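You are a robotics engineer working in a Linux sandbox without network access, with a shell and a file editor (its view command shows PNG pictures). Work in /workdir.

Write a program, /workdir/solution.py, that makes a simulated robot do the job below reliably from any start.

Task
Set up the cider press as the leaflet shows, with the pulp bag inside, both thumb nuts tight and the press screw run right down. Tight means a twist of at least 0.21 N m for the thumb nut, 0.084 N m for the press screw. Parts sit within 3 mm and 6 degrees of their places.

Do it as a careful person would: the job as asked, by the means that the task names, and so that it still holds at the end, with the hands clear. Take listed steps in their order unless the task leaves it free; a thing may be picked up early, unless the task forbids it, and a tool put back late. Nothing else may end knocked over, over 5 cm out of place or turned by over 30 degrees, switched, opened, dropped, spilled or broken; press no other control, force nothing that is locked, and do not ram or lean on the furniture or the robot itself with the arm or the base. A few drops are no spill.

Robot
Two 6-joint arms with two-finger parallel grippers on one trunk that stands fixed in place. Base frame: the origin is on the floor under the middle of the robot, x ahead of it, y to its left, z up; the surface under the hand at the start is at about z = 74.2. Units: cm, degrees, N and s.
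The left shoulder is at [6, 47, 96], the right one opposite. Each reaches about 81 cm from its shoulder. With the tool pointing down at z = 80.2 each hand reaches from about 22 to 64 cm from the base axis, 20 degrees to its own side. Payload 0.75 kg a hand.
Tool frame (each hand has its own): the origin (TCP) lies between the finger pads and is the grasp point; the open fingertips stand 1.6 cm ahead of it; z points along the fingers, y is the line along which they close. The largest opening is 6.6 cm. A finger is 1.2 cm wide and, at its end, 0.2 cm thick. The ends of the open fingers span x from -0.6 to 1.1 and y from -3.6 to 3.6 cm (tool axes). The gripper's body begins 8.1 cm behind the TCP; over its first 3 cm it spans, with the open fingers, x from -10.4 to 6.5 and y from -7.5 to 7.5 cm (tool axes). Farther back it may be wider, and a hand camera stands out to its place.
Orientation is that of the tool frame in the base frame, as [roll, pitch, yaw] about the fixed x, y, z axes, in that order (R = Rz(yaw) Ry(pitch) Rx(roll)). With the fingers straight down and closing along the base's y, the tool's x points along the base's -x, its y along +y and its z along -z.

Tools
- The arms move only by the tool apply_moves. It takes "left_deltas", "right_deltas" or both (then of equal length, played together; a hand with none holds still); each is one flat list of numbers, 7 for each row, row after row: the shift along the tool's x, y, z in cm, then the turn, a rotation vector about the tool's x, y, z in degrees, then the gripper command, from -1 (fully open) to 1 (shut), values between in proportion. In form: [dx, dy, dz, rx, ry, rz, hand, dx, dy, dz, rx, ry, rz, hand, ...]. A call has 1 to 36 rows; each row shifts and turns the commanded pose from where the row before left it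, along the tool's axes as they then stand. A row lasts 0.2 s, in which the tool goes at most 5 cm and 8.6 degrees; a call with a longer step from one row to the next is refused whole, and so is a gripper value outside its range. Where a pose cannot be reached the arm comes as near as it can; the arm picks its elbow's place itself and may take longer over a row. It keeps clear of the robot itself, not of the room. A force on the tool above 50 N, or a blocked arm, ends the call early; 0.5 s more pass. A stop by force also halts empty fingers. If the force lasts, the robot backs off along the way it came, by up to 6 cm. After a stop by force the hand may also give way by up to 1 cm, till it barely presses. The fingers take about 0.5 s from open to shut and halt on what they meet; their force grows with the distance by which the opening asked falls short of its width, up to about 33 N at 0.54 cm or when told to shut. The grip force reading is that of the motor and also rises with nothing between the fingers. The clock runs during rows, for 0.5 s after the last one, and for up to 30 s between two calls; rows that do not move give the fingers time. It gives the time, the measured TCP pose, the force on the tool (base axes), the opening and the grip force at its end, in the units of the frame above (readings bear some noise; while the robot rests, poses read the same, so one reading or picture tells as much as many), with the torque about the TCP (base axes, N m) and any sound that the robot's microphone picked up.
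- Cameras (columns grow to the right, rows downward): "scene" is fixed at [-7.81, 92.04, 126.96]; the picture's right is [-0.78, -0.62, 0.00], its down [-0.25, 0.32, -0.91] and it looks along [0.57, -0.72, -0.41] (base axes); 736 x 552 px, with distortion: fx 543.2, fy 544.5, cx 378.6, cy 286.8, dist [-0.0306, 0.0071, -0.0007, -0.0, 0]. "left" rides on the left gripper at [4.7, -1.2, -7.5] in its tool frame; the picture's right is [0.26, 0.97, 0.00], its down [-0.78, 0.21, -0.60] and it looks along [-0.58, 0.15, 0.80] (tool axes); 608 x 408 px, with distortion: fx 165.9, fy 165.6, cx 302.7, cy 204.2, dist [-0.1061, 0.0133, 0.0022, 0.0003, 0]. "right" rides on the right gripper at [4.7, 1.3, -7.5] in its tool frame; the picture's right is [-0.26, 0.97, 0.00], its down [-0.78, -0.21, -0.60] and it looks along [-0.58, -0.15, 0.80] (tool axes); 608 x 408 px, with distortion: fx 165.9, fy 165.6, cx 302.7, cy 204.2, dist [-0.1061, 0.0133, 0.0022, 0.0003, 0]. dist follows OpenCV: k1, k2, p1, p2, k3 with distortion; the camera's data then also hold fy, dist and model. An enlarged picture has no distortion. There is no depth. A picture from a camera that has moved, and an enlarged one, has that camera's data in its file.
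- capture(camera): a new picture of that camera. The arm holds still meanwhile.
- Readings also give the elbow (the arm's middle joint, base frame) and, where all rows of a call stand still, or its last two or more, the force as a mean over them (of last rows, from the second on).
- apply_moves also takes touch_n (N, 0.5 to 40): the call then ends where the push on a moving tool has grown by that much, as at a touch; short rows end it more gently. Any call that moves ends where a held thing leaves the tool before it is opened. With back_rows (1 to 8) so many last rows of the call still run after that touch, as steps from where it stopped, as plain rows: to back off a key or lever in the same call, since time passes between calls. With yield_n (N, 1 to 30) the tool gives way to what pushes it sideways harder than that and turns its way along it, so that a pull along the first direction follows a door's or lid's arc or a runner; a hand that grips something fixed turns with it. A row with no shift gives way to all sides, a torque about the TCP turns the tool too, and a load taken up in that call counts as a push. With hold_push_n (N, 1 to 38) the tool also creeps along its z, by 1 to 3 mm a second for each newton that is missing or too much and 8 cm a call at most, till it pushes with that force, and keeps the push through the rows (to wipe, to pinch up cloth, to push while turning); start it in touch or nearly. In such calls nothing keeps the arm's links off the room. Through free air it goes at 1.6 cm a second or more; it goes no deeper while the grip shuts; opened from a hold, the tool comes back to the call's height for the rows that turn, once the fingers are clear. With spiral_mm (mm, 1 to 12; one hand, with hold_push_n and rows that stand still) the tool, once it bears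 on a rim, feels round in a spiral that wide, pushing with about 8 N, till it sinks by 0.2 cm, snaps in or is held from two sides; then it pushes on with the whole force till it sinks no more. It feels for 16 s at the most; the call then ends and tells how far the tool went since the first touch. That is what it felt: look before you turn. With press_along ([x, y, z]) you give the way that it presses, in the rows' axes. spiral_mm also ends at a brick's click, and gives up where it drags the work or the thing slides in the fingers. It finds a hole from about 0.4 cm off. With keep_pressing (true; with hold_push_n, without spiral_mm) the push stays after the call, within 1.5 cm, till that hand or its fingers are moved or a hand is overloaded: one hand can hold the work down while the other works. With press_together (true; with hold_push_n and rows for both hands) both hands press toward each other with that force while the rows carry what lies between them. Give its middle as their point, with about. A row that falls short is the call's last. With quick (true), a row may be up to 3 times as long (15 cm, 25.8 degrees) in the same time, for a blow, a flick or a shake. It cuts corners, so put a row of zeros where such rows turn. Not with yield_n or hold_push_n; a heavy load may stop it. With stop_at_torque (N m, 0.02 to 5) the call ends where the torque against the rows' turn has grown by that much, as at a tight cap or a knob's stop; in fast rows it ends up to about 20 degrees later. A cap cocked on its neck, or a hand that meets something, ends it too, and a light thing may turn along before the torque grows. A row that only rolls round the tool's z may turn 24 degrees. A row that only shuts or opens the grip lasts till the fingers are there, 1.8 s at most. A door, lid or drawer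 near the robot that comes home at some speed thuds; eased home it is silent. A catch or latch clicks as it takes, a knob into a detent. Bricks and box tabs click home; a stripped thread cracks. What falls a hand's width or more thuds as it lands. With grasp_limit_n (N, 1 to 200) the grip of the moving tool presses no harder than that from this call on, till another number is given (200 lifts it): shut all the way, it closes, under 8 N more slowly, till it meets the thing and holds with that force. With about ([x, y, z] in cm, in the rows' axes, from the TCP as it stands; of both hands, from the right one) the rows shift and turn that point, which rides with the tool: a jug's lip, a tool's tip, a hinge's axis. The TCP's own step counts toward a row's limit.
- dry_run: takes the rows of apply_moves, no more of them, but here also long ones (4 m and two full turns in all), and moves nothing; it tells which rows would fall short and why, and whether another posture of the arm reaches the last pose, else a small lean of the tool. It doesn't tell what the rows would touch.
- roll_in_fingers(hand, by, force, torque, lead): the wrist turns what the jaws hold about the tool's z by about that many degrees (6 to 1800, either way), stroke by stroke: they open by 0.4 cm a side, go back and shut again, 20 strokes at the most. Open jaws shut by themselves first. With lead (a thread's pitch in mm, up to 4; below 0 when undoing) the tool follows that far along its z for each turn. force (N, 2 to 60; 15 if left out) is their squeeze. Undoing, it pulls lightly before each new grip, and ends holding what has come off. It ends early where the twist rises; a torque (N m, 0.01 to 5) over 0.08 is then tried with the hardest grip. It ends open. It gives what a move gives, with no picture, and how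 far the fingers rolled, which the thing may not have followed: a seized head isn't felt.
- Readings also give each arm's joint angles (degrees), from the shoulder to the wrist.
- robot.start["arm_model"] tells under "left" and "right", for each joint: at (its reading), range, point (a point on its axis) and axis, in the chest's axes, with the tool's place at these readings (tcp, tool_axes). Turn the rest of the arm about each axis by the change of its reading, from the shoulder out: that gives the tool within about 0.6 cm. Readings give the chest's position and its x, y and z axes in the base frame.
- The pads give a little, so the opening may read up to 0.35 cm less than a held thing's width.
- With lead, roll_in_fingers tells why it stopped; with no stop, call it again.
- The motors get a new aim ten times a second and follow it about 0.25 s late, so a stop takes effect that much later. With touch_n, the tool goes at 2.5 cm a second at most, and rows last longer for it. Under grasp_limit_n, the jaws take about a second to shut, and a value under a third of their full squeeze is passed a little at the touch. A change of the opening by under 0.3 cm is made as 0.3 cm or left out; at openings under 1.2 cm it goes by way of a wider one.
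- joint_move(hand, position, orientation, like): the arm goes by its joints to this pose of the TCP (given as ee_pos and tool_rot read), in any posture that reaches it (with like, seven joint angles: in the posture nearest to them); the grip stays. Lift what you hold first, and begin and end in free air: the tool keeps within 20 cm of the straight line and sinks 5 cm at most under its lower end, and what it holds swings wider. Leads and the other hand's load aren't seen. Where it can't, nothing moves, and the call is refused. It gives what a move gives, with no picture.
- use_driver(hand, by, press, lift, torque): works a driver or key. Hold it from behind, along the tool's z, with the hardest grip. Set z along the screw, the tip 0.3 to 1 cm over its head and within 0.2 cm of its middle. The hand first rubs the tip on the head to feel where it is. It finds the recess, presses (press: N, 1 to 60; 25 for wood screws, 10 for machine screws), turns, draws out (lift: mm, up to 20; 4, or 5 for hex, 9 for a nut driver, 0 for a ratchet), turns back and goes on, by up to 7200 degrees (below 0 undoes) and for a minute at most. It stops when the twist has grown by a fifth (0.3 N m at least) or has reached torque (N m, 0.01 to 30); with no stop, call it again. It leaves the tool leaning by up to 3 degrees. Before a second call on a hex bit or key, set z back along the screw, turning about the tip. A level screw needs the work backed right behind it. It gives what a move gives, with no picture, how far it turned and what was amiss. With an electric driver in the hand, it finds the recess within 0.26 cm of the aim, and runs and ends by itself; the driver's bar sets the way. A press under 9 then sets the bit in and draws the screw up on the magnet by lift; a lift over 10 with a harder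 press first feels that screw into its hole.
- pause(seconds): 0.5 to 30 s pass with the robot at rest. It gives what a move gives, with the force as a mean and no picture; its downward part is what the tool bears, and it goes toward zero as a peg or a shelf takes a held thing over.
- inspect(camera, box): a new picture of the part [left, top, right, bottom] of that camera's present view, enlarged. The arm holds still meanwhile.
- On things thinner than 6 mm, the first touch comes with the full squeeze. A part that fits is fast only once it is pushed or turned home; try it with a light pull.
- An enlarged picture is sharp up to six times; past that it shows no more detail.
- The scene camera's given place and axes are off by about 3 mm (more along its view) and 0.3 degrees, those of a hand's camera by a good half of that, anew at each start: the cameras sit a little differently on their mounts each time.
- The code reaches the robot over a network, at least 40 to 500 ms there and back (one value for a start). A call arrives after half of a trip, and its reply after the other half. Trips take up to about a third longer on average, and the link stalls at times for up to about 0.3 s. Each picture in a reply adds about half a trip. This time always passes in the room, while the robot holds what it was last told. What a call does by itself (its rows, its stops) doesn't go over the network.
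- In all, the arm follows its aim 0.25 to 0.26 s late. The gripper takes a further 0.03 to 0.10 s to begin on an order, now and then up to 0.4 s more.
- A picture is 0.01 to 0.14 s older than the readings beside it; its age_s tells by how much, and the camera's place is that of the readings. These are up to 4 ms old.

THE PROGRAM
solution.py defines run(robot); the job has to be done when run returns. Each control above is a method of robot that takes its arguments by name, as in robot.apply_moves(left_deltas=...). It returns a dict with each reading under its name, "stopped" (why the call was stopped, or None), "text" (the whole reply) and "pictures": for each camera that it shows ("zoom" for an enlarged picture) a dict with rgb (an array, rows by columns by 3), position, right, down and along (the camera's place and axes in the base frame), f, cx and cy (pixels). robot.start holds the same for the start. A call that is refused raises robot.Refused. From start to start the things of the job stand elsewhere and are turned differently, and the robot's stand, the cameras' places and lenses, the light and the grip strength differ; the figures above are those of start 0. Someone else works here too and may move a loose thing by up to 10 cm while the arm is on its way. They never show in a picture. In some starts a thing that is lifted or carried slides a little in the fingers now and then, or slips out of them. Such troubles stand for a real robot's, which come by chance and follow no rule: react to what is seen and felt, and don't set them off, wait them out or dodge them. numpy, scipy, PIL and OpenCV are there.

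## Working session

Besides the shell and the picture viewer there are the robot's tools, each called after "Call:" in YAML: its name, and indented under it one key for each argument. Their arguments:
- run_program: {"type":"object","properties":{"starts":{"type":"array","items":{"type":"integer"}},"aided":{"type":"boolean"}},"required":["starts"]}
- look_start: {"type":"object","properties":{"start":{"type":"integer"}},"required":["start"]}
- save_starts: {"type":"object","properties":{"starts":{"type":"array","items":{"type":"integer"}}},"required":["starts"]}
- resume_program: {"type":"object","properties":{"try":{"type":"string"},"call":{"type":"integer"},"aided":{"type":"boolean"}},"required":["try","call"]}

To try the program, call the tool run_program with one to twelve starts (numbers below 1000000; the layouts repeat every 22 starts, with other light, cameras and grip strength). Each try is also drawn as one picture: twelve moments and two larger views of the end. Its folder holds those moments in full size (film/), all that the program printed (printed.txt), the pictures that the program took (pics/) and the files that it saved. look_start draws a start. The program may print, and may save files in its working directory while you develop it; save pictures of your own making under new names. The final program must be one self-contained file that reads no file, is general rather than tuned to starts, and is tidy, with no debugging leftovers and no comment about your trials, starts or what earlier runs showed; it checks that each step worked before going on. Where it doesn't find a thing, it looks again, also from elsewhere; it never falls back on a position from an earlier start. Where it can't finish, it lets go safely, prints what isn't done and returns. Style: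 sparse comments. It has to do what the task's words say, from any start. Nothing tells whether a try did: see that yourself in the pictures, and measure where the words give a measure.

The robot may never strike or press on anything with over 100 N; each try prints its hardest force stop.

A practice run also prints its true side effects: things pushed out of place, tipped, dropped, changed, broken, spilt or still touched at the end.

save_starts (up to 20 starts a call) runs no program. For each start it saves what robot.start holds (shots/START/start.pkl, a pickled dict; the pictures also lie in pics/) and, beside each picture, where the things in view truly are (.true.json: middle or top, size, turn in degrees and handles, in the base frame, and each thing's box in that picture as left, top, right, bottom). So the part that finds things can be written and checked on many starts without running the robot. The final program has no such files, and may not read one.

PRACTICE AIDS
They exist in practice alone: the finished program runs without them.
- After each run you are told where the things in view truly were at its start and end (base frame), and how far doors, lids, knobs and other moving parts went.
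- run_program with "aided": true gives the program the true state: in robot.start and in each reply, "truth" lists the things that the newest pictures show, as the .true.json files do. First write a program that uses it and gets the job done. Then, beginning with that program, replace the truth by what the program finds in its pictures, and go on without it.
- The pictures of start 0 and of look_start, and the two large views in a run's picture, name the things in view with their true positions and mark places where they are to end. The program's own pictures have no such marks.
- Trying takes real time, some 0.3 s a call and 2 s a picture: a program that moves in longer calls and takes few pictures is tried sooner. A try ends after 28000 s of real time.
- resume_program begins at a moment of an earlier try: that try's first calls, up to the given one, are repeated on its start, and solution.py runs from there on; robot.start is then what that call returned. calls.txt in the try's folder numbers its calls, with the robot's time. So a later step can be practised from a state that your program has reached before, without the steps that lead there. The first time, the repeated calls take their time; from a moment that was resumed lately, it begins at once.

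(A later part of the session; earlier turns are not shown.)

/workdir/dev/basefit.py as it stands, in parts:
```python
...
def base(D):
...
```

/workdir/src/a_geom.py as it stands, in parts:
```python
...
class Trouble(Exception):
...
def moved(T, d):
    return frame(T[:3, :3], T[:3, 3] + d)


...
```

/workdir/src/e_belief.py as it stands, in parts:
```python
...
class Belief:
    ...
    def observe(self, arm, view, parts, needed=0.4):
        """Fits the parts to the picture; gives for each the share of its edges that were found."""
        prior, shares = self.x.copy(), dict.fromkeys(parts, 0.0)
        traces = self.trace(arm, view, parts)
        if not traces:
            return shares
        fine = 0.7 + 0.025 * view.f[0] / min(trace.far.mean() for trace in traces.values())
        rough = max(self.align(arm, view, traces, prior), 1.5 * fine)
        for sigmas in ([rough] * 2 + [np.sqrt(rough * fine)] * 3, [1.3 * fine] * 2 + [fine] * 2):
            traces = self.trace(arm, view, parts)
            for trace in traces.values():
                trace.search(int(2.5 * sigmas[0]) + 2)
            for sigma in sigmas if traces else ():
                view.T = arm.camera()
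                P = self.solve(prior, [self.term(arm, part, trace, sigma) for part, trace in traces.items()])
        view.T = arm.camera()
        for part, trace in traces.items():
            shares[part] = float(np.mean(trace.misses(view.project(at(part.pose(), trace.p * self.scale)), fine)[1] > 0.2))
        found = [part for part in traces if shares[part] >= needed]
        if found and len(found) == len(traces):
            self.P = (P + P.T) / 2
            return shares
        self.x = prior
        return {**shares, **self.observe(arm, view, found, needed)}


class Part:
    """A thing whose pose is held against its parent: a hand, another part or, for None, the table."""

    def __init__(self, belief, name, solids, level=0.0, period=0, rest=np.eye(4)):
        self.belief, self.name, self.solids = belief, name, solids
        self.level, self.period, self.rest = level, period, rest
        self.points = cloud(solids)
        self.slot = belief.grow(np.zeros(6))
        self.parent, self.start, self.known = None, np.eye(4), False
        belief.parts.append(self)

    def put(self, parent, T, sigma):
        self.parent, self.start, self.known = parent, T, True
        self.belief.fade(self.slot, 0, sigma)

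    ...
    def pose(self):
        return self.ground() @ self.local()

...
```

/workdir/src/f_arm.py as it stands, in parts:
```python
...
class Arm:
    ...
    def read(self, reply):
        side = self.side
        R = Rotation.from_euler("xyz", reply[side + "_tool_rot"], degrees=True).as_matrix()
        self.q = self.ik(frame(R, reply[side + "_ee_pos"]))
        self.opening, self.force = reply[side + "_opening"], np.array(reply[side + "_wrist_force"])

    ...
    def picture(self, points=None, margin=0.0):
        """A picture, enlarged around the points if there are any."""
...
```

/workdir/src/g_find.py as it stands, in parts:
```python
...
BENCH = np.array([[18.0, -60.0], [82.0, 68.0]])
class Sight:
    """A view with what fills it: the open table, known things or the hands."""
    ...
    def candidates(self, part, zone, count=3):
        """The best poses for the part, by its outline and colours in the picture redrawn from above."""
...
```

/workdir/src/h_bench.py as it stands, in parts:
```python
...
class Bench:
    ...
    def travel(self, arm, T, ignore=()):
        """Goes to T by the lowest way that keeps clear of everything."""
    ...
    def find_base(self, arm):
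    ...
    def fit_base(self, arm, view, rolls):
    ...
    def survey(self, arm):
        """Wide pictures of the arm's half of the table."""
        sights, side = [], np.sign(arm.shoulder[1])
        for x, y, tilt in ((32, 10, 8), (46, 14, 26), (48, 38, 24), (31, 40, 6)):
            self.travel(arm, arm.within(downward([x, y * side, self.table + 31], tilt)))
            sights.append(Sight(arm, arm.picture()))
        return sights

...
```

```bash
cd /workdir; cat src/f_arm.py src/g_find.py
```

```text
# ---------------------------------------------------------------- arms

class Arm:
    """Joints, as read: waist, shoulder, elbow, forearm, wrist, roll. Poses are true ones, as far as known."""

    OFFSETS = [1.0, 0.7, 0.8, 2.5, 2.5, 5.0]
    FLEX = [0.05, 0.08, 0.12, 0.15, 0.2, 0.2]
    MOUNT = [0.17] * 3 + [0.2] * 3
    PLAY = np.array([0.2, 0.75, 0.45, 0.15, 0.25, 0.18])
    SAG = np.array([0, -0.45, 0.05, 0, 0, 0])

    def __init__(self, robot, belief, side):
        self.robot, self.belief, self.side = robot, belief, side
        model = robot.start["arm_model"][side]
        self.limits = np.delete(model["range"], 2, 0)
        shoulder, elbow, wrist = (np.array(model["point"][k]) for k in (1, 3, 5))
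        self.shoulder = shoulder + robot.start["chest position"]
        self.links = norm(elbow - shoulder), norm(wrist - elbow), norm(model["tcp"] - wrist)
        self.bend = model["at"][3] - angle(elbow - shoulder, wrist - elbow)
        self.offsets, self.flex, self.mount = (belief.grow(s) for s in (self.OFFSETS, self.FLEX, self.MOUNT))
        self.play = self.PLAY
        self.read(robot.start)
        self.command, self.way, self.grip = self.q + self.SAG, np.zeros(6), -1.0
        self.wide = View(robot.start["pictures"][side])
        self.lens = inv(self.fk(self.q)) @ self.wide.T
        belief.arms.append(self)

    def chain(self, q):
        upper = rz(q[0]) @ turn([0, q[1] + self.bend, 0])
        fore = upper @ turn([0, q[2] - self.bend, 0]) @ rz(q[3])
        R = fore @ turn([0, q[4], 0]) @ rz(q[5])
        elbow = self.shoulder + self.links[0] * upper[:, 2]
        wrist = elbow + self.links[1] * fore[:, 2]
        return (frame(R, wrist + self.links[2] * R[:, 2]), np.array([self.shoulder] * 2 + [elbow] + [wrist] * 3),
                np.array([UP, upper[:, 1], upper[:, 1], fore[:, 2], fore[:, 1], R[:, 2]]))

    def fk(self, q):
        return self.chain(q)[0]

    def ik(self, T):
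        a, b, c = self.links
        w = T[:3, 3] - c * T[:3, 2] - self.shoulder
        fold = np.arccos(np.clip((w @ w - a * a - b * b) / (2 * a * b), -1, 1))
        lean = angle(w, UP) - np.arctan2(b * np.sin(fold), a + b * np.cos(fold)) / RAD
        R = (rz(heading(w)) @ turn([0, lean + fold / RAD, 0])).T @ T[:3, :3]
        return np.array([heading(w), lean - self.bend, fold / RAD + self.bend,
                         heading(R[:, 2]), angle(R[:, 2], UP), heading([-R[2, 0], R[2, 1]])])

    def error(self):
        return self.belief.x[self.offsets] + self.belief.x[self.flex]

    def joints_for(self, T):
        return wrap(self.ik(T) - self.error())

    def room(self, q):
        """Degrees to spare before a joint's end, the straight elbow or the straight wrist."""
        return min((q - self.limits[:, 0]).min(), (self.limits[:, 1] - q).min(), q[2] - self.bend - 16, q[4] - 12)

    def pose(self, q=None):
        return self.fk((self.q if q is None else q) + self.error())

    def twist(self):
        _, points, hinges = self.chain(self.q + self.error())
        J = np.zeros((6, len(self.belief.x)))
        J[:, self.offsets] = J[:, self.flex] = np.c_[np.cross(points, hinges) * RAD, hinges].T
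        return J

    def camera(self):
        return self.pose() @ nudge(self.lens, self.belief.x[self.mount])

    def camera_twist(self):
        J = self.twist()
        J[:, self.mount] = twists(self.pose()[:3, :3], self.camera()[:3, 3])
        return J

    def read(self, reply):
        side = self.side
        R = Rotation.from_euler("xyz", reply[side + "_tool_rot"], degrees=True).as_matrix()
        self.q = self.ik(frame(R, reply[side + "_ee_pos"]))
        self.opening, self.force = reply[side + "_opening"], np.array(reply[side + "_wrist_force"])

    def call(self, control, **arguments):
        before = self.q
        reply = getattr(self.robot, control)(**arguments)
        for arm in self.belief.arms:
            arm.read(reply)
        self.belief.fade(self.flex, 0.99 * np.exp(-norm(self.q - before) / 60), self.FLEX)
        return reply

    def picture(self, points=None, margin=0.0):
        """A picture, enlarged around the points if there are any."""
        if points is None:
            shot = self.robot.capture(camera=self.side)["pictures"][self.side]
        else:
            self.wide.T = self.camera()
            uv, size = self.wide.project(points), self.wide.size
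            low, high = np.clip(uv.min(0) - margin, 0, size), np.clip(uv.max(0) + margin, 0, size)
            half = size / 2 * np.clip(((high - low) / size).max(), 0.17, 1)
            middle = np.clip((low + high) / 2, half, size - half)
            box = [int(v) for v in np.r_[middle - half, middle + half]]
            shot = self.robot.inspect(camera=self.side, box=box)["pictures"]["zoom"]
        view = View(shot)
        self.q = self.ik(view.T @ inv(self.lens))
        view.T = self.camera()
        return view

    def rows(self, command):
        A, B = self.fk(self.command), self.fk(command)
        step = inv(A) @ B
        n = int(max(norm(step[:3, 3]) / 4.8, norm(turn_of(step[:3, :3])) / 8.3)) + 1
        if n > 1:
            return [v for c in np.linspace(self.command, command, n + 1)[1:] for v in self.rows(c)]
        self.command = command
        return [float(v) for v in (*step[:3, 3], *turn_of(step[:3, :3]), self.grip)]

    def follow(self, path, free=True, **options):
        """Runs through joint angles, each command leading by the joint's friction."""
        rows, held, first = [], self.q.copy(), self.way.copy()
        for q in path:
            moves = np.abs(q - held) > np.where((q - held) * self.way > 0, 0, 0.06)
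            way = np.where(moves, np.sign(q - held), self.way)
            turns = way != self.way
            if (self.play * turns).max() > 0.3 and norm(q - held) < 2:
                rows += self.rows(np.where(turns, held + self.SAG + 0.8 * way * self.play, self.command))
            self.way, held = way, np.where(moves, q, held)
            rows += self.rows(np.where(moves, q + self.SAG + way * self.play, self.command))
        start, reply = self.q, None
        for k in range(0, len(rows), 7 * 36):
            reply = self.call("apply_moves", **{self.side + "_deltas": rows[k:k + 7 * 36]}, **options)
            if reply["stopped"]:
                self.lose_command()
                return reply["stopped"]
        if free:
            travel = np.abs(self.q - start)
            over = np.clip((self.q - held) * self.way, -0.3, 0.3) * (first * self.way < 0) * (travel < 8)
            self.play = np.clip(self.play - 0.05 * over, 0.6 * self.PLAY, 1.7 * self.PLAY)
            lead = np.clip(self.command - self.q - self.SAG, -self.play, self.play)
            lead = np.where((self.q - start) * self.way > 0.3, self.way * self.play, lead)
            self.command = self.command + np.minimum(0.6 + travel / 20, 1) * (self.q + self.SAG + lead - self.command)
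        return None

    def lose_command(self):
        self.command, self.way = self.q + self.SAG, np.zeros(6)

    @staticmethod
    def eased(length):
        """Shares of a way that takes this many rows at full speed, with a soft start and end."""
        n = int(np.ceil(length + min(2.5 * np.sqrt(length), 2.5)))
        speed = np.minimum(np.minimum(np.arange(1, n + 1) / 2, np.arange(n, 0, -1) / 3.5), 1)
        return np.cumsum(speed) / speed.sum()

    def line(self, T, speed=3.0, start=None):
        A = self.pose(start)
        d = gap(A, T)
        return [self.joints_for(nudge(A, t * d)) for t in self.eased(max(norm(d[:3]), norm(d[3:]) / 2, 1e-3) / speed)]

    def arc(self, q, start=None):
        start = self.q if start is None else start
        poses = [self.fk(start + t * (q - start)) for t in np.linspace(0, 1, 6)]
        steps = np.array([gap(A, B) for A, B in zip(poses, poses[1:])])
        length = 5 * max(np.linalg.norm(steps[:, :3], axis=1).max() / 4, np.linalg.norm(steps[:, 3:], axis=1).max() / 7.5)
        return [start + t * (q - start) for t in self.eased(max(length, 1e-3))]

    def glide(self, T, speed=3.0, **options):
        path = self.line(T, speed)
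        if np.abs(np.diff([self.q] + path, axis=0)).max() > 60:
            raise Trouble(f"the {self.side} wrist cannot follow")
        return self.follow(path, **options)

    def off(self, T, point=(0, 0, 0)):
        d = gap(self.pose() @ shift(*point), T @ shift(*point))
        return norm(d[:3]) + 0.1 * norm(d[3:])

    def settle(self, T, tolerance=0.15, point=(0, 0, 0)):
        for _ in range(4):
            if self.off(T, point) < tolerance:
                break
            self.glide(T, 1.0)

    def fingers(self, opening, **options):
        self.grip = float(np.clip(1 - opening / 3.3, -1, 1))
        self.call("apply_moves", **{self.side + "_deltas": [0] * 6 + [self.grip]}, **options)

    def spare(self, T):
        return self.room(self.joints_for(T))

    def within(self, T):
        """The pose, drawn toward the shoulder as far as it takes to reach it."""
        inward = unit(flat(self.shoulder - T[:3, 3]))
        for _ in range(25):
            if self.joints_for(T)[2] - self.bend > 20:
                break
            T = moved(T, inward)
        return T

    def aimed(self, point, tilt, swerve=0.0, roll=0.0):
        """The hand's axes for pointing down at a point, tilted away from the shoulder."""
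        return rz(heading(point - self.shoulder) + swerve) @ turn([0, 180 - tilt, 0]) @ rz(swerve + roll)

    def lookout(self, point, distance, tilt=0.0, swerve=0.0, roll=0.0):
        """A pose within reach from which the camera sees the point along the fingers."""
        for more in range(0, 50, 5):
            R = self.aimed(point, tilt + more, swerve, roll)
            T = frame(R, point - distance * R[:, 2] - R @ self.lens[:3, 3])
            if self.spare(T) > 5:
                break
        return self.within(T)

    def load(self):
        return [part for part in self.belief.parts if part.known and part.parent is self]

    def shape(self, opening=None):
        """Points of the hand and of what it holds, in its own frame."""
        spread = [0, (self.opening if opening is None else opening) / 2, 0]
        return np.concatenate([FINGER_CLOUD + spread, (FINGER_CLOUD + spread) * [1, -1, 1], BODY_CLOUD]
                              + [part.body(part.local()) for part in self.load()])

    def distance(self, P):
        T, points, hinges = self.chain(self.q + self.error())
        along = np.clip((P - points[2]) @ hinges[3], 0, self.links[1])
        forearm = np.linalg.norm(P - points[2] - along[:, None] * hinges[3], axis=1).min() - 4
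        local = at(inv(T), P)
        return min(forearm, *(solid.distance(local).min() for solid in finger_solids(self.opening) + BODY))


# ---------------------------------------------------------------- finding things

# Mean and spread of log brightness, log red/green and log green/blue, against the table's colour.
COLOURS = {NOTHING: ([-0.1, 0, 0], [0.3, 0.025, 0.05]), DARK: ([-1.4, -0.38, 0.13], [0.6, 0.13, 0.1]),
           RED: ([-0.75, 0.65, 0.05], [0.4, 0.2, 0.2]), WOOD: ([-0.7, 0.19, 0.3], [0.4, 0.08, 0.13]),
           CLOTH: ([-0.3, 0.05, 0.2], [0.25, 0.05, 0.1]), RACK: ([-1.4, 0.21, 0.14], [0.5, 0.08, 0.13]),
           BRASS: ([-0.5, 0.19, 0.85], [0.45, 0.12, 0.35]), STEEL: ([-0.25, -0.06, -0.09], [0.45, 0.05, 0.07]),
           UNKNOWN: ([-1, 0, 0], [1.2, 0.3, 0.3])}
BENCH = np.array([[18.0, -60.0], [82.0, 68.0]])


class Sight:
    """A view with what fills it: the open table, known things or the hands."""

    def __init__(self, arm, view):
        self.view, self.table = view, arm.belief.table
        grid = np.mgrid[2:view.size[1]:5, 2:view.size[0]:5][::-1].transpose(1, 2, 0)
        uv = grid.reshape(-1, 2)
        self.rays, self.open = view.rays(uv), np.ones(grid.shape[:2], np.float32)
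        self.cover(arm.belief.placed(arm))
        ground = view.on_level(uv, self.table)[:, :2]
        bare = (self.open.ravel() > 0) & np.all((ground > BENCH[0] + 8) & (ground < BENCH[1] - 8), 1)
        self.soft = cv2.blur(view.rgb, (3, 3))
        rgb = self.soft[uv[:, 1], uv[:, 0]][bare if bare.sum() > 50 else slice(None)] + 4.0
        light = rgb.sum(1)
        self.white = np.median(rgb[light >= 0.7 * np.percentile(light, 80)], 0)

    def cover(self, placed):
        self.open *= first_hit(placed, self.view.T[:3, 3], self.rays)[2].reshape(self.open.shape) < 0

    def open_at(self, P, uv):
        ahead = (P - self.view.T[:3, 3]) @ self.view.T[:3, 2] > 8
        return ahead & (self.view.sample(self.open, (uv - 2) / 5) > 0.99)

    def table_votes(self, P):
        """1 where these points look like the bare table, -1 where they don't, 0 where they aren't seen."""
        uv = self.view.project(P)
        light = self.view.sample(self.soft, uv).sum(-1) > 0.55 * self.white.sum()
        return self.open_at(P, uv) * np.where(light, 1, -1)

    def evidence(self, uv):
        """For each material, how likely it is that these pixels show it."""
        r, g, b = np.moveaxis(np.log((self.view.sample(self.soft, uv) + 4.0) / self.white), -1, 0)
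        colour = np.stack([(r + g + b) / 3, r - g, g - b], -1).astype(np.float32)
        odds = {material: (1 + (((colour - np.float32(mean)) / np.float32(spread)) ** 2).sum(-1) / 6) ** -4.5 / np.prod(spread)
                for material, (mean, spread) in COLOURS.items()}
        total = sum(odds.values())
        return {material: np.float32(o / total) for material, o in odds.items()}

    def likeness(self, part, T):
        """How well the colours agree with the part standing at T."""
        uv = self.view.project(part.body(T))
        uv = uv[self.view.inside(uv)]
        if len(uv) < 10:
            return 0.0
        material = first_hit([(part.solids, T, part.belief.scale)], self.view.T[:3, 3], self.view.rays(uv))[1]
        evidence = self.evidence(uv)
        hits = [evidence[m][material == m] for m in set(material) & set(COLOURS) - {NOTHING, UNKNOWN}]
        return float(np.concatenate(hits).mean()) if hits else 0.0

    def candidates(self, part, zone, count=3):
        """The best poses for the part, by its outline and colours in the picture redrawn from above."""
        scale = part.belief.scale
        z, density = self.table + part.level * scale, 3.0
        rest = part.sized(part.rest)
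        size = np.linalg.norm(part.body(rest)[:, :2], axis=1).max() + 1.5
        xs, ys = (np.arange(zone[0][k] - size, zone[1][k] + size, 1 / density) for k in (0, 1))
        P = np.stack([*np.meshgrid(xs, ys), np.full((len(ys), len(xs)), z)], -1)
        uv = self.view.project(P)
        clear = np.float32(self.open_at(P, uv))
        chart = View(dict(rgb=self.view.sample(self.view.rgb, uv), f=400 * density, cx=len(xs) // 2, cy=len(ys) // 2,
                          right=[1, 0, 0], down=[0, 1, 0], along=UP, position=[0, 0, -400]))
        evidence = {m: e * clear for m, e in self.evidence(uv).items()}
        clear = cv2.erode(clear, np.ones((3, 3)))
        edges, faces = self.template(part, rest, size)
        reach = int(size * density) + 1
        best, best_yaw = np.zeros((2, len(ys) - 2 * reach, len(xs) - 2 * reach), np.float32)
        for yaw in np.arange(0, part.period or 1, min(90 / size, 10)):
            R = rz(yaw)[:2, :2]
            marks = [(p, chart.edge_map(round((way + yaw) / 22.5), sign, 1, clear), 1 / len(edges)) for p, way, sign in edges]
            score = np.zeros_like(best)
            for p, image, weight in marks + [(p, evidence[material], weight) for p, material, weight in faces]:
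                u, v = np.round(R @ p * density).astype(int) + reach
                score += np.float32(weight) * image[v:v + best.shape[0], u:u + best.shape[1]]
            best_yaw[score > best], best = yaw, np.maximum(score, best)
        found = []
        for _ in range(count):
            _, score, _, (u, v) = cv2.minMaxLoc(best)
            found.append((score, frame(rz(best_yaw[v, u]), [xs[u + reach], ys[v + reach], 0]) @ rest))
            cv2.circle(best, (u, v), int(0.6 * size * density), 0, -1)
        return found

    @staticmethod
    def template(part, rest, size):
        """Edges (place, direction, sign) and faces (place, material, weight) of the part seen from above."""
        scale = part.belief.scale
        placed, eye = [(part.solids, rest, scale)], np.array([0, 0, 400.0])
        above = View(dict(rgb=np.zeros((300, 300, 3), np.uint8), f=3200, cx=150, cy=150,
                          right=[1, 0, 0], down=[0, -1, 0], along=-UP, position=eye))
        trace = Trace(above, placed, 0, 3)
        P = at(rest, trace.p * scale)
        level = np.flatnonzero(np.abs(P[:, 2] - part.level * scale) < 1.5)
        edges = [(P[i, :2], -heading(trace.normal[i]), int(trace.sign[i])) for i in level[::len(level) // 60 + 1]]
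        P = np.random.default_rng(0).uniform(-size, size, (3000, 3)) * [1, 1, 0]
        P = P[np.linalg.norm(P, axis=1) < size]
        far, material, owner = first_hit(placed, eye, (P - eye) / 400)
        on = np.flatnonzero(np.isin(material, list(COLOURS)) & (np.abs(400 - far - part.level * scale) < 3.5))[:60]
        away = np.linalg.norm(P[:, None] - P[owner >= 0][:400], axis=2).min(1)
        around = np.flatnonzero((owner < 0) & (away > 0.8) & (away < 2.2))[:30]
        main = np.bincount(material[on]).argmax()
        return edges, ([(P[i, :2], material[i], 1 / len(on)) for i in on]
                       + [(P[i, :2], main, -0.7 / len(around)) for i in around])
```

```bash
cd /workdir; cat src/h_bench.py; cat dev/harness.py dev/m_a.py dev/build.py dev/off.py dev/sv.py tmp/g2.py
```

```text
# ---------------------------------------------------------------- moving, looking and handling

ON_TABLE = np.array([0.7, 0.7, 0.03, 0.2, 0.2, 4.0])
IN_HAND = np.array([0.15, 0.06, 0.15, 1.0, 1.5, 1.0])


def downward(p, tilt=0.0, way=0.0):
    return frame(rz(way) @ turn([0, 180 - tilt, 0]), p)


class Bench:
    def __init__(self, robot):
        self.belief = belief = Belief(74.2)
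        self.left, self.right = Arm(robot, belief, "left"), Arm(robot, belief, "right")
        self.base = Part(belief, "base", base_solids(), 4.4, 180)
        self.rack = Part(belief, "rack", rack_solids(), 2.0, 180)
        self.staves = [Part(belief, "stave", stave_solids()) for _ in SLOTS]
        self.hoop = Part(belief, "hoop", hoop_solids(), HOOP_HEIGHT)
        self.bag = Part(belief, "bag", bag_solids(), 9.7)
        self.plate = Part(belief, "plate", plate_solids(), 0.8)
        self.beam = Part(belief, "beam", beam_solids(), BEAM_HEIGHT, 180)
        self.nuts = [Part(belief, "nut", nut_solids(), NUT_HEIGHT) for _ in range(2)]
        self.screw = Part(belief, "screw", screw_solids(), 1.3, 360, frame(turn([90, 0, 0]), 1.25 * UP))
        self.holder = Part(belief, "holder", holder_solids(), 4.5, 90)
        self.top = None

    table = property(lambda self: self.belief.table)
    scale = property(lambda self: self.belief.scale)

    def other(self, arm):
        return self.left if arm is self.right else self.right

    def clearance(self, arm, T, ignore=(), opening=None):
        P = at(T, arm.shape(opening))
        things = [part for part in self.belief.parts if part.known and part.parent is not arm] + [self.other(arm)]
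        return min(P[:, 2].min() - self.table + 1, *(thing.distance(P) for thing in things if thing not in ignore))

    def merit(self, arm, T, ignore=(), opening=None):
        """0 for a roomy pose, falling below -10 for one that is out of reach or touches something."""
        q = arm.joints_for(T)
        spare = arm.room(q)
        if spare < 0:
            return spare - 100
        clear = self.clearance(arm, T, ignore, opening)
        return 20 * min(clear - 0.5, 0) + min(clear - 2, 0) + min(spare - 20, 0) / 10 - abs(q[5]) / 150

    def travel(self, arm, T, ignore=()):
        """Goes to T by the lowest way that keeps clear of everything."""
        start = arm.pose()
        ends = [(E[:3, 3], self.clearance(arm, E, ignore)) for E in (start, T)]
        level, best = max(start[2, 3], T[2, 3]), (-np.inf, None)
        for lift in (None, 0, 4, 8, 12, 17, 23):
            A, B = (E if lift is None else arm.within(moved(E, (level + lift - E[2, 3]) * UP)) for E in (start, T))
            path = arm.line(A) if norm(A[:3, 3] - start[:3, 3]) > 0.5 else []
            path += arm.arc(arm.joints_for(B), path[-1] if path else None)
            path += arm.line(T, start=path[-1]) if norm(B[:3, 3] - T[:3, 3]) > 0.5 else []
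            if np.abs(np.diff([arm.q] + path, axis=0)).max() > 60:
                continue
            worst = min(0, min(map(arm.room, path)) + 5)
            for E in map(arm.pose, path):
                wanted = min(3.0, *(0.8 * clear - 0.2 + 0.25 * norm(E[:3, 3] - p) for p, clear in ends))
                worst = min(worst, self.clearance(arm, E, ignore) - wanted)
            best = max(best, (worst, path), key=lambda choice: choice[0])
            if worst >= 0:
                break
        if best[0] < -2:
            raise Trouble(f"no clear way for the {arm.side} arm")
        if arm.follow(best[1]):
            raise Trouble(f"the {arm.side} arm was stopped")

    def park(self, arm):
        self.travel(arm, downward([26, 0.75 * arm.shoulder[1], self.table + 32]))

    def look(self, arm, parts, points=None, needed=0.4):
        """Takes a close picture and fits the parts; tells whether the first of them is there."""
        view = arm.picture(parts[0].body() if points is None else points, 14)
        return self.belief.observe(arm, view, parts, needed)[parts[0]] >= needed

    def calibrate(self):
        """Finds the base and learns each arm's errors from a round of looks at it."""
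        belief, base = self.belief, self.base
        self.park(self.right)
        for arm, side in ((self.left, 1), (self.right, -1)):
            self.travel(arm, downward([36, 3 + 6 * side, 106], 28, -12 * side))
            if not base.known:
                self.find_base(arm)
            spread, views = belief.P.copy(), []
            for distance, tilt, swerve, roll in ((42, 30, 0, 0), (36, 28, 0, 25), (34, 30, 30, 65), (34, 30, -30, 10),
                                                 (32, 20, -20, -50), (32, 15, 0, -95), (34, 42, 15, -20)):
                self.travel(arm, arm.lookout(base.point(z=5), distance, tilt, swerve * side, roll * side))
                views.append((arm.picture(at(base.pose(), circle(11, 8, 4)), 12), arm.q))
                self.fit_base(arm, views[-1][0], (0, -4, 4, -8, 8) if len(views) < 3 else (0,))
            belief.P, shares = spread, []
            for view, arm.q in views:
                belief.fade(arm.flex, 0.4, arm.FLEX)
                shares.append(belief.observe(arm, view, [base])[base])
            if np.median(shares) < 0.6:
                raise Trouble("the base does not show clearly")
            self.park(arm)

    def find_base(self, arm):
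        for _ in range(3):
            sight = Sight(arm, arm.picture())
            score, T = sight.candidates(self.base, BENCH, 1)[0]
            if score > 0.7:
                T = max((T @ frame(rz(36 * k)) for k in range(5)),
                        key=lambda T: sight.likeness(self.base, moved(T, self.table * UP)))
                self.base.put(None, T, [3, 3, 0.01, 0.05, 0.05, 6])
                self.belief.observe(arm, sight.view, [self.base])
                return
            self.travel(arm, moved(arm.pose(), [0, 14 if arm.pose()[1, 3] < 12 else -26, 0]))
        raise Trouble("the base is not to be seen")

    def fit_base(self, arm, view, rolls):
        belief, best = self.belief, (-1, None, None)
        x, P = belief.x, belief.P
        for roll in rolls:
            belief.x, belief.P = x.copy(), P
            belief.x[arm.offsets][5] += roll
            share = belief.observe(arm, view, [self.base])[self.base]
            best = max(best, (share, belief.x, belief.P), key=lambda fit: fit[0])
            if share > 0.85:
                break
        belief.x, belief.P = best[1:] if best[0] >= 0.4 else (x, P)

    def survey(self, arm):
        """Wide pictures of the arm's half of the table."""
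        sights, side = [], np.sign(arm.shoulder[1])
        for x, y, tilt in ((32, 10, 8), (46, 14, 26), (48, 38, 24), (31, 40, 6)):
            self.travel(arm, arm.within(downward([x, y * side, self.table + 31], tilt)))
            sights.append(Sight(arm, arm.picture()))
        return sights

    def close_view(self, arm, part):
        middle = part.body().mean(0)
        size = np.linalg.norm(part.body() - middle, axis=1).max()
        poses = [arm.lookout(middle, 17 + 1.2 * size + back, tilt, swerve)
                 for back in (0, 6, 12) for tilt, swerve in ((12, 0), (22, 50), (22, -50))]
        seen = [np.mean(first_hit(self.belief.placed(arm)[:-2], at(T, arm.lens[:3, 3]), part.body() - at(T, arm.lens[:3, 3]))[2]
                        == [p for p in self.belief.parts if p.known].index(part)) for T in poses]
        merits = [self.merit(arm, T) + 4 * share - 0.1 * k for k, (T, share) in enumerate(zip(poses, seen))]
        self.travel(arm, poses[int(np.argmax(merits))])

    def confirm(self, arm, part, T):
        """Looks closely at where the part seems to lie, and keeps it there if it does."""
        belief = self.belief
        self.lay(part, T)
        self.close_view(arm, part)
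        x, P = belief.x.copy(), belief.P.copy()
        view = arm.picture(part.body(), 16)
        share = max(belief.observe(arm, view, [part], 0.3)[part] for _ in range(1))
        view.T = arm.camera()
        likeness = Sight(arm, view).likeness(part, part.pose())
        log("confirm", part.name, part.point(), share, likeness)
        if share < 0.45 or likeness < 0.2:
            belief.x, belief.P, part.known = x, P, False
        return part.known

    def lay(self, part, T):
        sigma = ON_TABLE * [1, 1, 1, 1, 1, part.period > 0]
        part.put(None, T, [0.7, 0.7, 0.15, 6, 6, 5] if part is self.screw else sigma)
        if part is self.rack:
            for stave, slot in zip(self.staves, SLOTS):
                stave.put(part, part.sized(slot), [0.08, 0.08, 0.05, 1.0, 1.0, 1.5])

    def pick_out(self, part, sights, zone=BENCH):
        """Tries the likeliest places for the part in the sights."""
        found = sorted((c for sight in sights for c in sight.candidates(part, zone)), key=lambda c: -c[0])
        tried = []
        for score, T in found:
            if score > 0.6 and len(tried) < 4 and all(norm(T[:3, 3] - p) > 2.5 for p in tried):
                tried.append(T[:3, 3])
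                arm = self.left if T[1, 3] > -6 else self.right
                if self.other(arm).pose()[1, 3] * np.sign(arm.shoulder[1]) > -28:
                    self.park(self.other(arm))
                log("candidate", part.name, score)
                if self.confirm(arm, part, T):
                    for sight in sights:
                        sight.cover([(part.solids, part.pose(), self.scale)])
                    return True
        return False

    def find_kit(self):
        sights = self.survey(self.right)
        self.park(self.right)
        sights += self.survey(self.left)
        for part in (self.beam, self.plate, self.hoop, self.bag, *self.nuts, self.rack, self.screw):
            if not part.known and not self.pick_out(part, sights):
                raise Trouble(f"the {part.name} is not to be found")
        self.pick_out(self.holder, sights, self.screw.point()[:2] + [[-18, -18], [18, 18]])
        P = np.mgrid[0:100, -70:80, 0:1][..., 0].transpose(1, 2, 0) + self.table * UP
        votes = cv2.blur(np.float32(sum(sight.table_votes(P) for sight in sights)), (3, 3))
        self.top = np.uint8(votes > 0)
        known = np.concatenate([part.body()[:, 1::-1] for part in self.belief.parts if part.known]) + [70, 0]
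        cv2.fillConvexPoly(self.top, cv2.convexHull(np.int32(known.round())), 1)
        self.top[int(max(part.body()[:, 0].max() for part in (self.hoop, self.bag, self.plate))):, 80:] = 0
        self.park(self.right)

    def on_top(self, P):
        """Whether the table is under all these points."""
        x, y = np.clip(np.round(P[:, :2]).astype(int) + [0, 70], 0, np.array(self.top.shape) - 1).T
        return bool(self.top[x, y].all())


# ================================================================ DEV HARNESS
import sys, os, pickle, time, io
sys.path.insert(0, '/workdir/dev')
import dbg
cv2.setNumThreads(1)
np.set_printoptions(precision=2, suppress=True, linewidth=200)
class _P(pickle.Pickler):
    def persistent_id(s, o):
        if isinstance(o, type) and globals().get(o.__name__) is o and o.__module__ == View.__module__: return ('c', o.__name__)
        if isinstance(o, Rec) or getattr(o, 'is_robot', False) is True: return ('r', '')
class _U(pickle.Unpickler):
    robot = None
    def persistent_load(s, p): return globals()[p[1]] if p[0] == 'c' else s.robot
def dump(o, path):
    with open(path, 'wb') as f: _P(f).dump(o)
def load(path, robot=None):
    u = _U(open(path, 'rb')); u.robot = robot; return u.load()
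_vi = View.__init__
def _vinit(s, picture): _vi(s, picture); s.pic = picture
def _vset(s, st): _vinit(s, st[0]); s.__dict__.update(st[1])
View.__init__ = _vinit; View.__setstate__ = _vset
View.__getstate__ = lambda s: (s.pic, {k: v for k, v in s.__dict__.items() if k not in ('pic', 'rgb', 'smooth', 'gx', 'gy', 'maps')})
class Rec:
    n = 0; t = 0; truth = None
    def __init__(s, robot): s.r = robot; s.start = robot.start; s.Refused = robot.Refused; s.log = open('replies.txt', 'w'); s.t0 = time.time()
    def __getattr__(s, name):
        def f(**k):
            Rec.n += 1
            try: r = getattr(s.r, name)(**k)
            except s.Refused as e: print('REFUSED', Rec.n, name, e); raise
            Rec.t = r.get('time', Rec.t); Rec.truth = r.get('truth', Rec.truth); Rec.last = r
            notes = [l for l in r['text'].split('\n') if l and not l.startswith(('time', 'left_', 'right_', 'chest', 'left joints', 'right joints', 'truth', 'picture', 'Picture'))] if name not in ('capture', 'inspect') else []
            if notes: log('  !', name, ' | '.join(notes)[:400])
            return r
        return f
_logf = None
def log(*a):
    global _logf
    if _logf is None: _logf = open('log.txt', 'w') if os.getcwd().startswith('/workdir/runs') else sys.stdout
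    print('#%d t%.0f' % (Rec.n, Rec.t), *a, file=_logf, flush=True)
_obs = Belief.observe; _depth = [0]; SAVE = os.getcwd().startswith('/workdir/runs'); _k = [0]
def _observe(s, arm, view, parts, *a, **k):
    if _depth[0] or not parts: return _obs(s, arm, view, parts, *a, **k)
    _k[0] += 1; tag = 'ob/%04d_%03d' % (Rec.n, _k[0])
    if SAVE: os.makedirs('ob', exist_ok=True); dump((s, arm, view, parts, a, k), tag + '.pkl')
    pre = {p: inv(arm.pose()) @ p.pose() for p in parts}; R = arm.pose()[:3, :3]
    _depth[0] += 1
    try: r = _obs(s, arm, view, parts, *a, **k)
    finally: _depth[0] -= 1
    def d(p):
        g = gap(pre[p], inv(arm.pose()) @ p.pose()); return np.r_[R @ g[:3], R @ g[3:]]
    log('  ob', _k[0], arm.side[0], 'f%d' % view.f[0], *['%s %.2f %s' % (p.name, r[p], d(p)) for p in parts])
    if SAVE:
        im = dbg.overlay(view, s.trace(arm, view, parts).values(), 1.5)
        cv2.putText(im, ' '.join('%s %.2f' % (p.name, r[p]) for p in parts), (4, 18), 0, .6, (0, 0, 255), 2); cv2.imwrite(tag + '.jpg', im)
    return r
Belief.observe = _observe
_fol = Arm.follow; MOVES = []
def _follow(s, path, free=True, **o):
    q0, c0, w0 = s.q.copy(), s.command.copy(), s.way.copy()
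    r = _fol(s, path, free, **o)
    e = gap(s.pose(path[-1]), s.pose())
    log('mv', s.side[0], len(path), s.pose()[:3, 3], 'err', e[:3], 'dq', path[-1] - q0, 'qerr', s.q - path[-1], 'F', s.force.round(0), r or '')
    if SAVE:
        with open('moves.pkl', 'ab') as f: pickle.dump(dict(side=s.side, q0=q0, c0=c0, w0=w0, path=np.array(path), q=s.q, way=s.way, play=s.play, free=free, F=s.force), f)
    return r
Arm.follow = _follow
def run(robot):
    robot=Rec(robot);J=Bench(robot)
    try:
        J.calibrate();log('CAL',J.left.error(),J.right.error(),J.table,J.scale)
        dump(J,'cp_%04d_cal.pkl'%Rec.n)
        J.find_kit();cv2.imwrite('top.png',J.top[::-1,::-1]*255)
        dump(J,'cp_%04d_kit.pkl'%Rec.n)
        for part in(J.screw,J.rack,J.holder):
            if part.known:
                for sw in(-60,60):
                    J.travel(J.right,J.right.lookout(part.body().mean(0),32 if part is J.rack else 24,30,sw));J.look(J.right,[part])
    except Trouble as e:log('TROUBLE',e);print('TROUBLE',e)
import sys; sys.path.insert(0,'/workdir/dev')
from dbg import source
s=source()
if len(sys.argv)>1: s+=open('/workdir/dev/harness.py').read()+'\n'+open(sys.argv[1]).read()
open('/workdir/solution.py','w').write(s); compile(s,'solution.py','exec')
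import sys; sys.path.insert(0,'/workdir/dev')
from dbg import *
exec(source()+open('/workdir/dev/harness.py').read())
exec(open('/workdir/dev/off.py').read())
RUNS={int(d.split('start')[1]):d for d in sorted(glob.glob('/workdir/runs/00[689]_start*')) if os.path.exists(d+'/survey.pkl')}
def survey(n):
    B,data,truth=load(RUNS[n]+'/survey.pkl');arms={a.side:a for a in B.arms}
    for a in B.arms:B.fade(a.flex,0,a.FLEX)
    return B,[(d[0],arms[d[1]],d[2],getattr(d[3],'pic',d[3])) for d in data],truth
def viewof(d):
    d[1].q=d[2];v=View(d[3]);v.T=d[1].camera();return v
exec(open('/workdir/dev/sv.py').read())
for n in range(12):
    B0,data,truth=survey(n);st=pickle.load(open(f'shots/{n}/start.pkl','rb'))
    class R:start=st
    J=Bench(R);d=data[0];a=J.left;a.q=d[2];J.right.q=J.right.joints_for(downward([26,-36,108]))
    v=View(d[3]);v.T=a.camera();a.picture=lambda:v
    S=Sight(a,v);c=S.candidates(J.base,BENCH,2);J.find_base(a)
    t=[t for t in truth if t['name']=='press base'][0]
    print(n,'%.2f %.2f'%(c[0][0],c[1][0]),'%.0f'%wrap(heading(c[0][1][:3,0])-t['yaw'],180),'%.1f'%wrap(heading(J.base.pose()[:3,0])-t['yaw'],180),J.base.point()[:2]-t['centre'][:2])
```

View /workdir/start0/pics/000_scene.png

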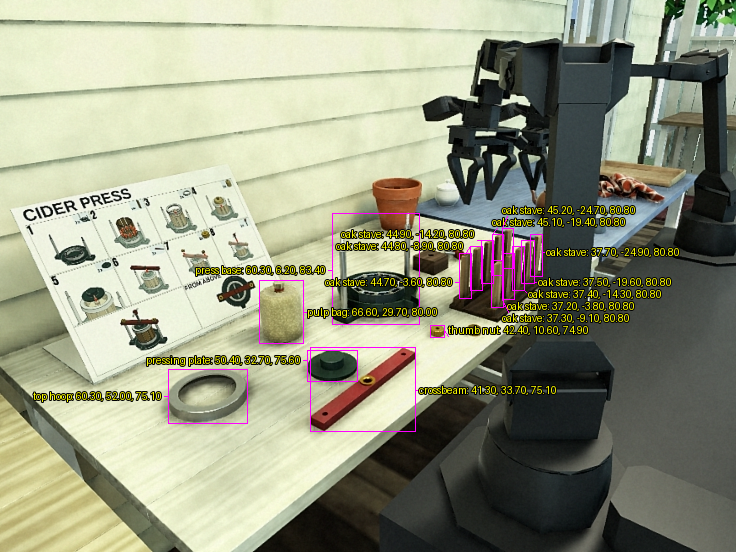

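```bash
cd /workdir; cat dev/dbg.py dev/mont.py; ls runs/009_start0 runs/009_start0/* | head -60; cat tmp/truths.py; ls shots
```

```text
import sys,json,pickle,glob,os,time
sys.path.insert(0,'/workdir/dev')
from mont import mont
import numpy as np, cv2
np.set_printoptions(precision=2,suppress=True,linewidth=200)
def source(upto='zz'):
    return ''.join(open(f).read() for f in sorted(glob.glob('/workdir/src/*.py')) if os.path.basename(f)[0]<=upto)
def loadpic(path):
    p=json.load(open(path+'.json'));p['rgb']=cv2.imread(path+'.png')[:,:,::-1].copy();return p
def overlay(view,traces,k=2,gamma=.75,good=None):
    im=cv2.resize(view.rgb[:,:,::-1],None,fx=k,fy=k,interpolation=cv2.INTER_CUBIC)
    im=(255*(im/255.)**gamma).astype(np.uint8)
    for tr in traces:
        if not len(tr):continue
        fine=.7+.025*view.f[0]/tr.far.mean()
        tr.search(int(2.5*fine)+2);d,w=tr.misses(tr.uv,fine)
        for uv,n,ww in zip(tr.uv,tr.normal,w):
            t=np.array([-n[1],n[0]]);a,b=((uv+s*t+.5)*k-.5 for s in(-.6,.6))
            cv2.line(im,tuple(np.round(a*16).astype(int)),tuple(np.round(b*16).astype(int)),(255,0,255) if ww>.2 else (255,200,0),1,cv2.LINE_AA,4)
    return im
import sys,cv2,numpy as np,glob,os
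def mont(files,out,cols=2,w=608):
    ims=[]
    for f in files:
        im=cv2.imread(f) if isinstance(f,str) else f
        h=int(w*408/608)
        s=min(w/im.shape[1],h/im.shape[0]);im=cv2.resize(im,None,fx=s,fy=s,interpolation=cv2.INTER_AREA)
        c=np.zeros((h,w,3),np.uint8);c[:im.shape[0],:im.shape[1]]=im[:h,:w]
        if isinstance(f,str): cv2.putText(c,os.path.basename(f)[:-4],(4,h-6),0,.5,(0,255,255),1)
        ims.append(c)
    while len(ims)%cols: ims.append(np.zeros_like(ims[0]))
    cv2.imwrite(out,np.vstack([np.hstack(ims[i:i+cols]) for i in range(0,len(ims),cols)]))
if __name__=='__main__':
    a=sys.argv[1:];cols=int(a[0]);w=int(a[1]);mont(a[2:],'/workdir/tmp/a.png',cols,w)
runs/009_start0/calls.txt
runs/009_start0/film.png
runs/009_start0/log.txt
runs/009_start0/moves.pkl
runs/009_start0/printed.txt
runs/009_start0/replies.txt
runs/009_start0/solution.py
runs/009_start0/survey.pkl

runs/009_start0:
calls.txt
film
film.png
log.txt
moves.pkl
ob
pics
printed.txt
replies.txt
solution.py
survey.pkl

runs/009_start0/film:
00_0s.png
01_5s.png
02_17s.png
03_23s.png
04_30s.png
05_37s.png
06_49s.png
07_54s.png
08_62s.png
09_69s.png
10_81s.png
11_81s.png

runs/009_start0/ob:
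0006_001.jpg
0006_001.pkl
0008_002.jpg
0008_002.pkl
0010_003.jpg
0010_003.pkl
0012_004.jpg
0012_004.pkl
0014_005.jpg
0014_005.pkl
0016_006.jpg
0016_006.pkl
0018_007.jpg
0018_007.pkl
0040_008.jpg
0040_008.pkl
0042_009.jpg
0042_009.pkl
0044_010.jpg
0044_010.pkl
0046_011.jpg
0046_011.pkl
0048_012.jpg
import pickle, json, numpy as np, cv2, sys
for s in map(int,sys.argv[1:]):
    d=pickle.load(open(f'shots/{s}/start.pkl','rb'))
    print('---',s, d['left_ee_pos'], d['right_ee_pos'], d['chest position'], {k:v for k,v in d['pictures']['scene'].items() if k in('position','along','f')}, d['pictures']['left']['f'], d['pictures']['left']['rgb'].shape)
    seen=[]
    for c in ['scene','left','right']:
        for t in json.load(open(f'shots/{s}/pics/000_{c}.true.json'))['things']:
            t.pop('box',None)
            if t not in seen: seen.append(t)
    st=[t for t in seen if t['name']=='oak stave']
    print('staves',len(st),st[0]['centre'],st[-1]['centre'],st[0]['size'],st[0]['yaw'],st[0]['foot_top_z'])
    for t in seen:
        if t['name']!='oak stave': print('  ',t['name'],t['centre'],t['size'],t['yaw'],t['tilt'],t['foot_top_z'], {k:v for k,v in t.items() if k not in ('name','centre','size','yaw','tilt','foot_top_z')})
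0
1
10
11
2
3
4
5
6
7
8
9
```

```bash
cd /workdir; python3 - <<'E'
import re
s=open('src/h_bench.py').read()
old=s[s.index("    def find_base(self, arm):"):s.index("    def survey(self, arm):")]
new='''    def find_base(self, arm):
        for _ in range(3):
            sight = Sight(arm, arm.picture())
            score, T = sight.candidates(self.base, BENCH, 1)[0]
            if score > 0.7:
                self.base.put(None, T, [3, 3, 0.01, 0.05, 0.05, 6])
                if self.belief.best_fit(arm, sight.view, self.base, self.base.slot, range(0, 180, 12)) > 0.6:
                    return
            self.base.known = False
            self.travel(arm, moved(arm.pose(), [0, 14 if arm.pose()[1, 3] < 12 else -26, 0]))
        raise Trouble("the base is not to be seen")

'''
s=s.replace(old,new)
s=s.replace("self.fit_base(arm, views[-1][0], (0, -4, 4, -8, 8) if len(views) < 3 else (0,))","belief.best_fit(arm, views[-1][0], base, arm.offsets, (0, -4, 4, -8, 8) if len(views) < 3 else (0,))")
s=s.replace("max(belief.observe(arm, view, [part], 0.3)[part] for _ in range(1))","belief.observe(arm, view, [part], 0.3)[part]")
open('src/h_bench.py','w').write(s)
s=open('src/e_belief.py').read()
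s=s.replace('''        return {**shares, **self.observe(arm, view, found, needed)}
''','''        return {**shares, **self.observe(arm, view, found, needed)}

    def best_fit(self, arm, view, part, slot, turns):
        """Fits the part from several values of the slot's last angle, and keeps the best fit."""
        x, P = self.x, self.P
        best = (0.4, x, P)
        for a in turns:
            self.x, self.P = x.copy(), P.copy()
            self.x[slot][5] += a
            best = max(best, (self.observe(arm, view, [part])[part], self.x, self.P), key=lambda fit: fit[0])
            if best[0] > 0.88:
                break
        share, self.x, self.P = best
        return share
''')
open('src/e_belief.py','w').write(s)
E
time python3 tmp/g2.py 2>&1 | grep -v '^#'
```

```text
0 1.01 0.64 76 -2.7 [ 1.46 -0.2 ]
1 1.16 0.63 80 -2.1 [ 0.07 -1.21]
2 1.13 0.66 -5 2.4 [0.47 2.37]
3 1.11 0.69 75 -2.5 [-0.06 -1.57]
4 1.26 0.62 64 -4.7 [-0.58 -1.71]
5 1.29 0.61 7 3.8 [-0.39  0.25]
6 1.23 0.65 71 -4.7 [-0.59 -2.23]
7 1.11 0.57 85 -0.8 [1.37 0.96]
8 1.19 0.69 80 -1.2 [-1.23 -0.13]
9 1.26 0.65 6 3.5 [-1.51  0.34]
10 1.26 0.68 76 -1.8 [-0.12 -0.6 ]
11 1.26 0.67 80 -1.8 [ 0.28 -0.26]
real	0m15.910s
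user	0m22.651s
sys	0m0.444s
```

```bash
cd /workdir; python3 dev/build.py dev/m_a.py
```

```text
(no output)
```

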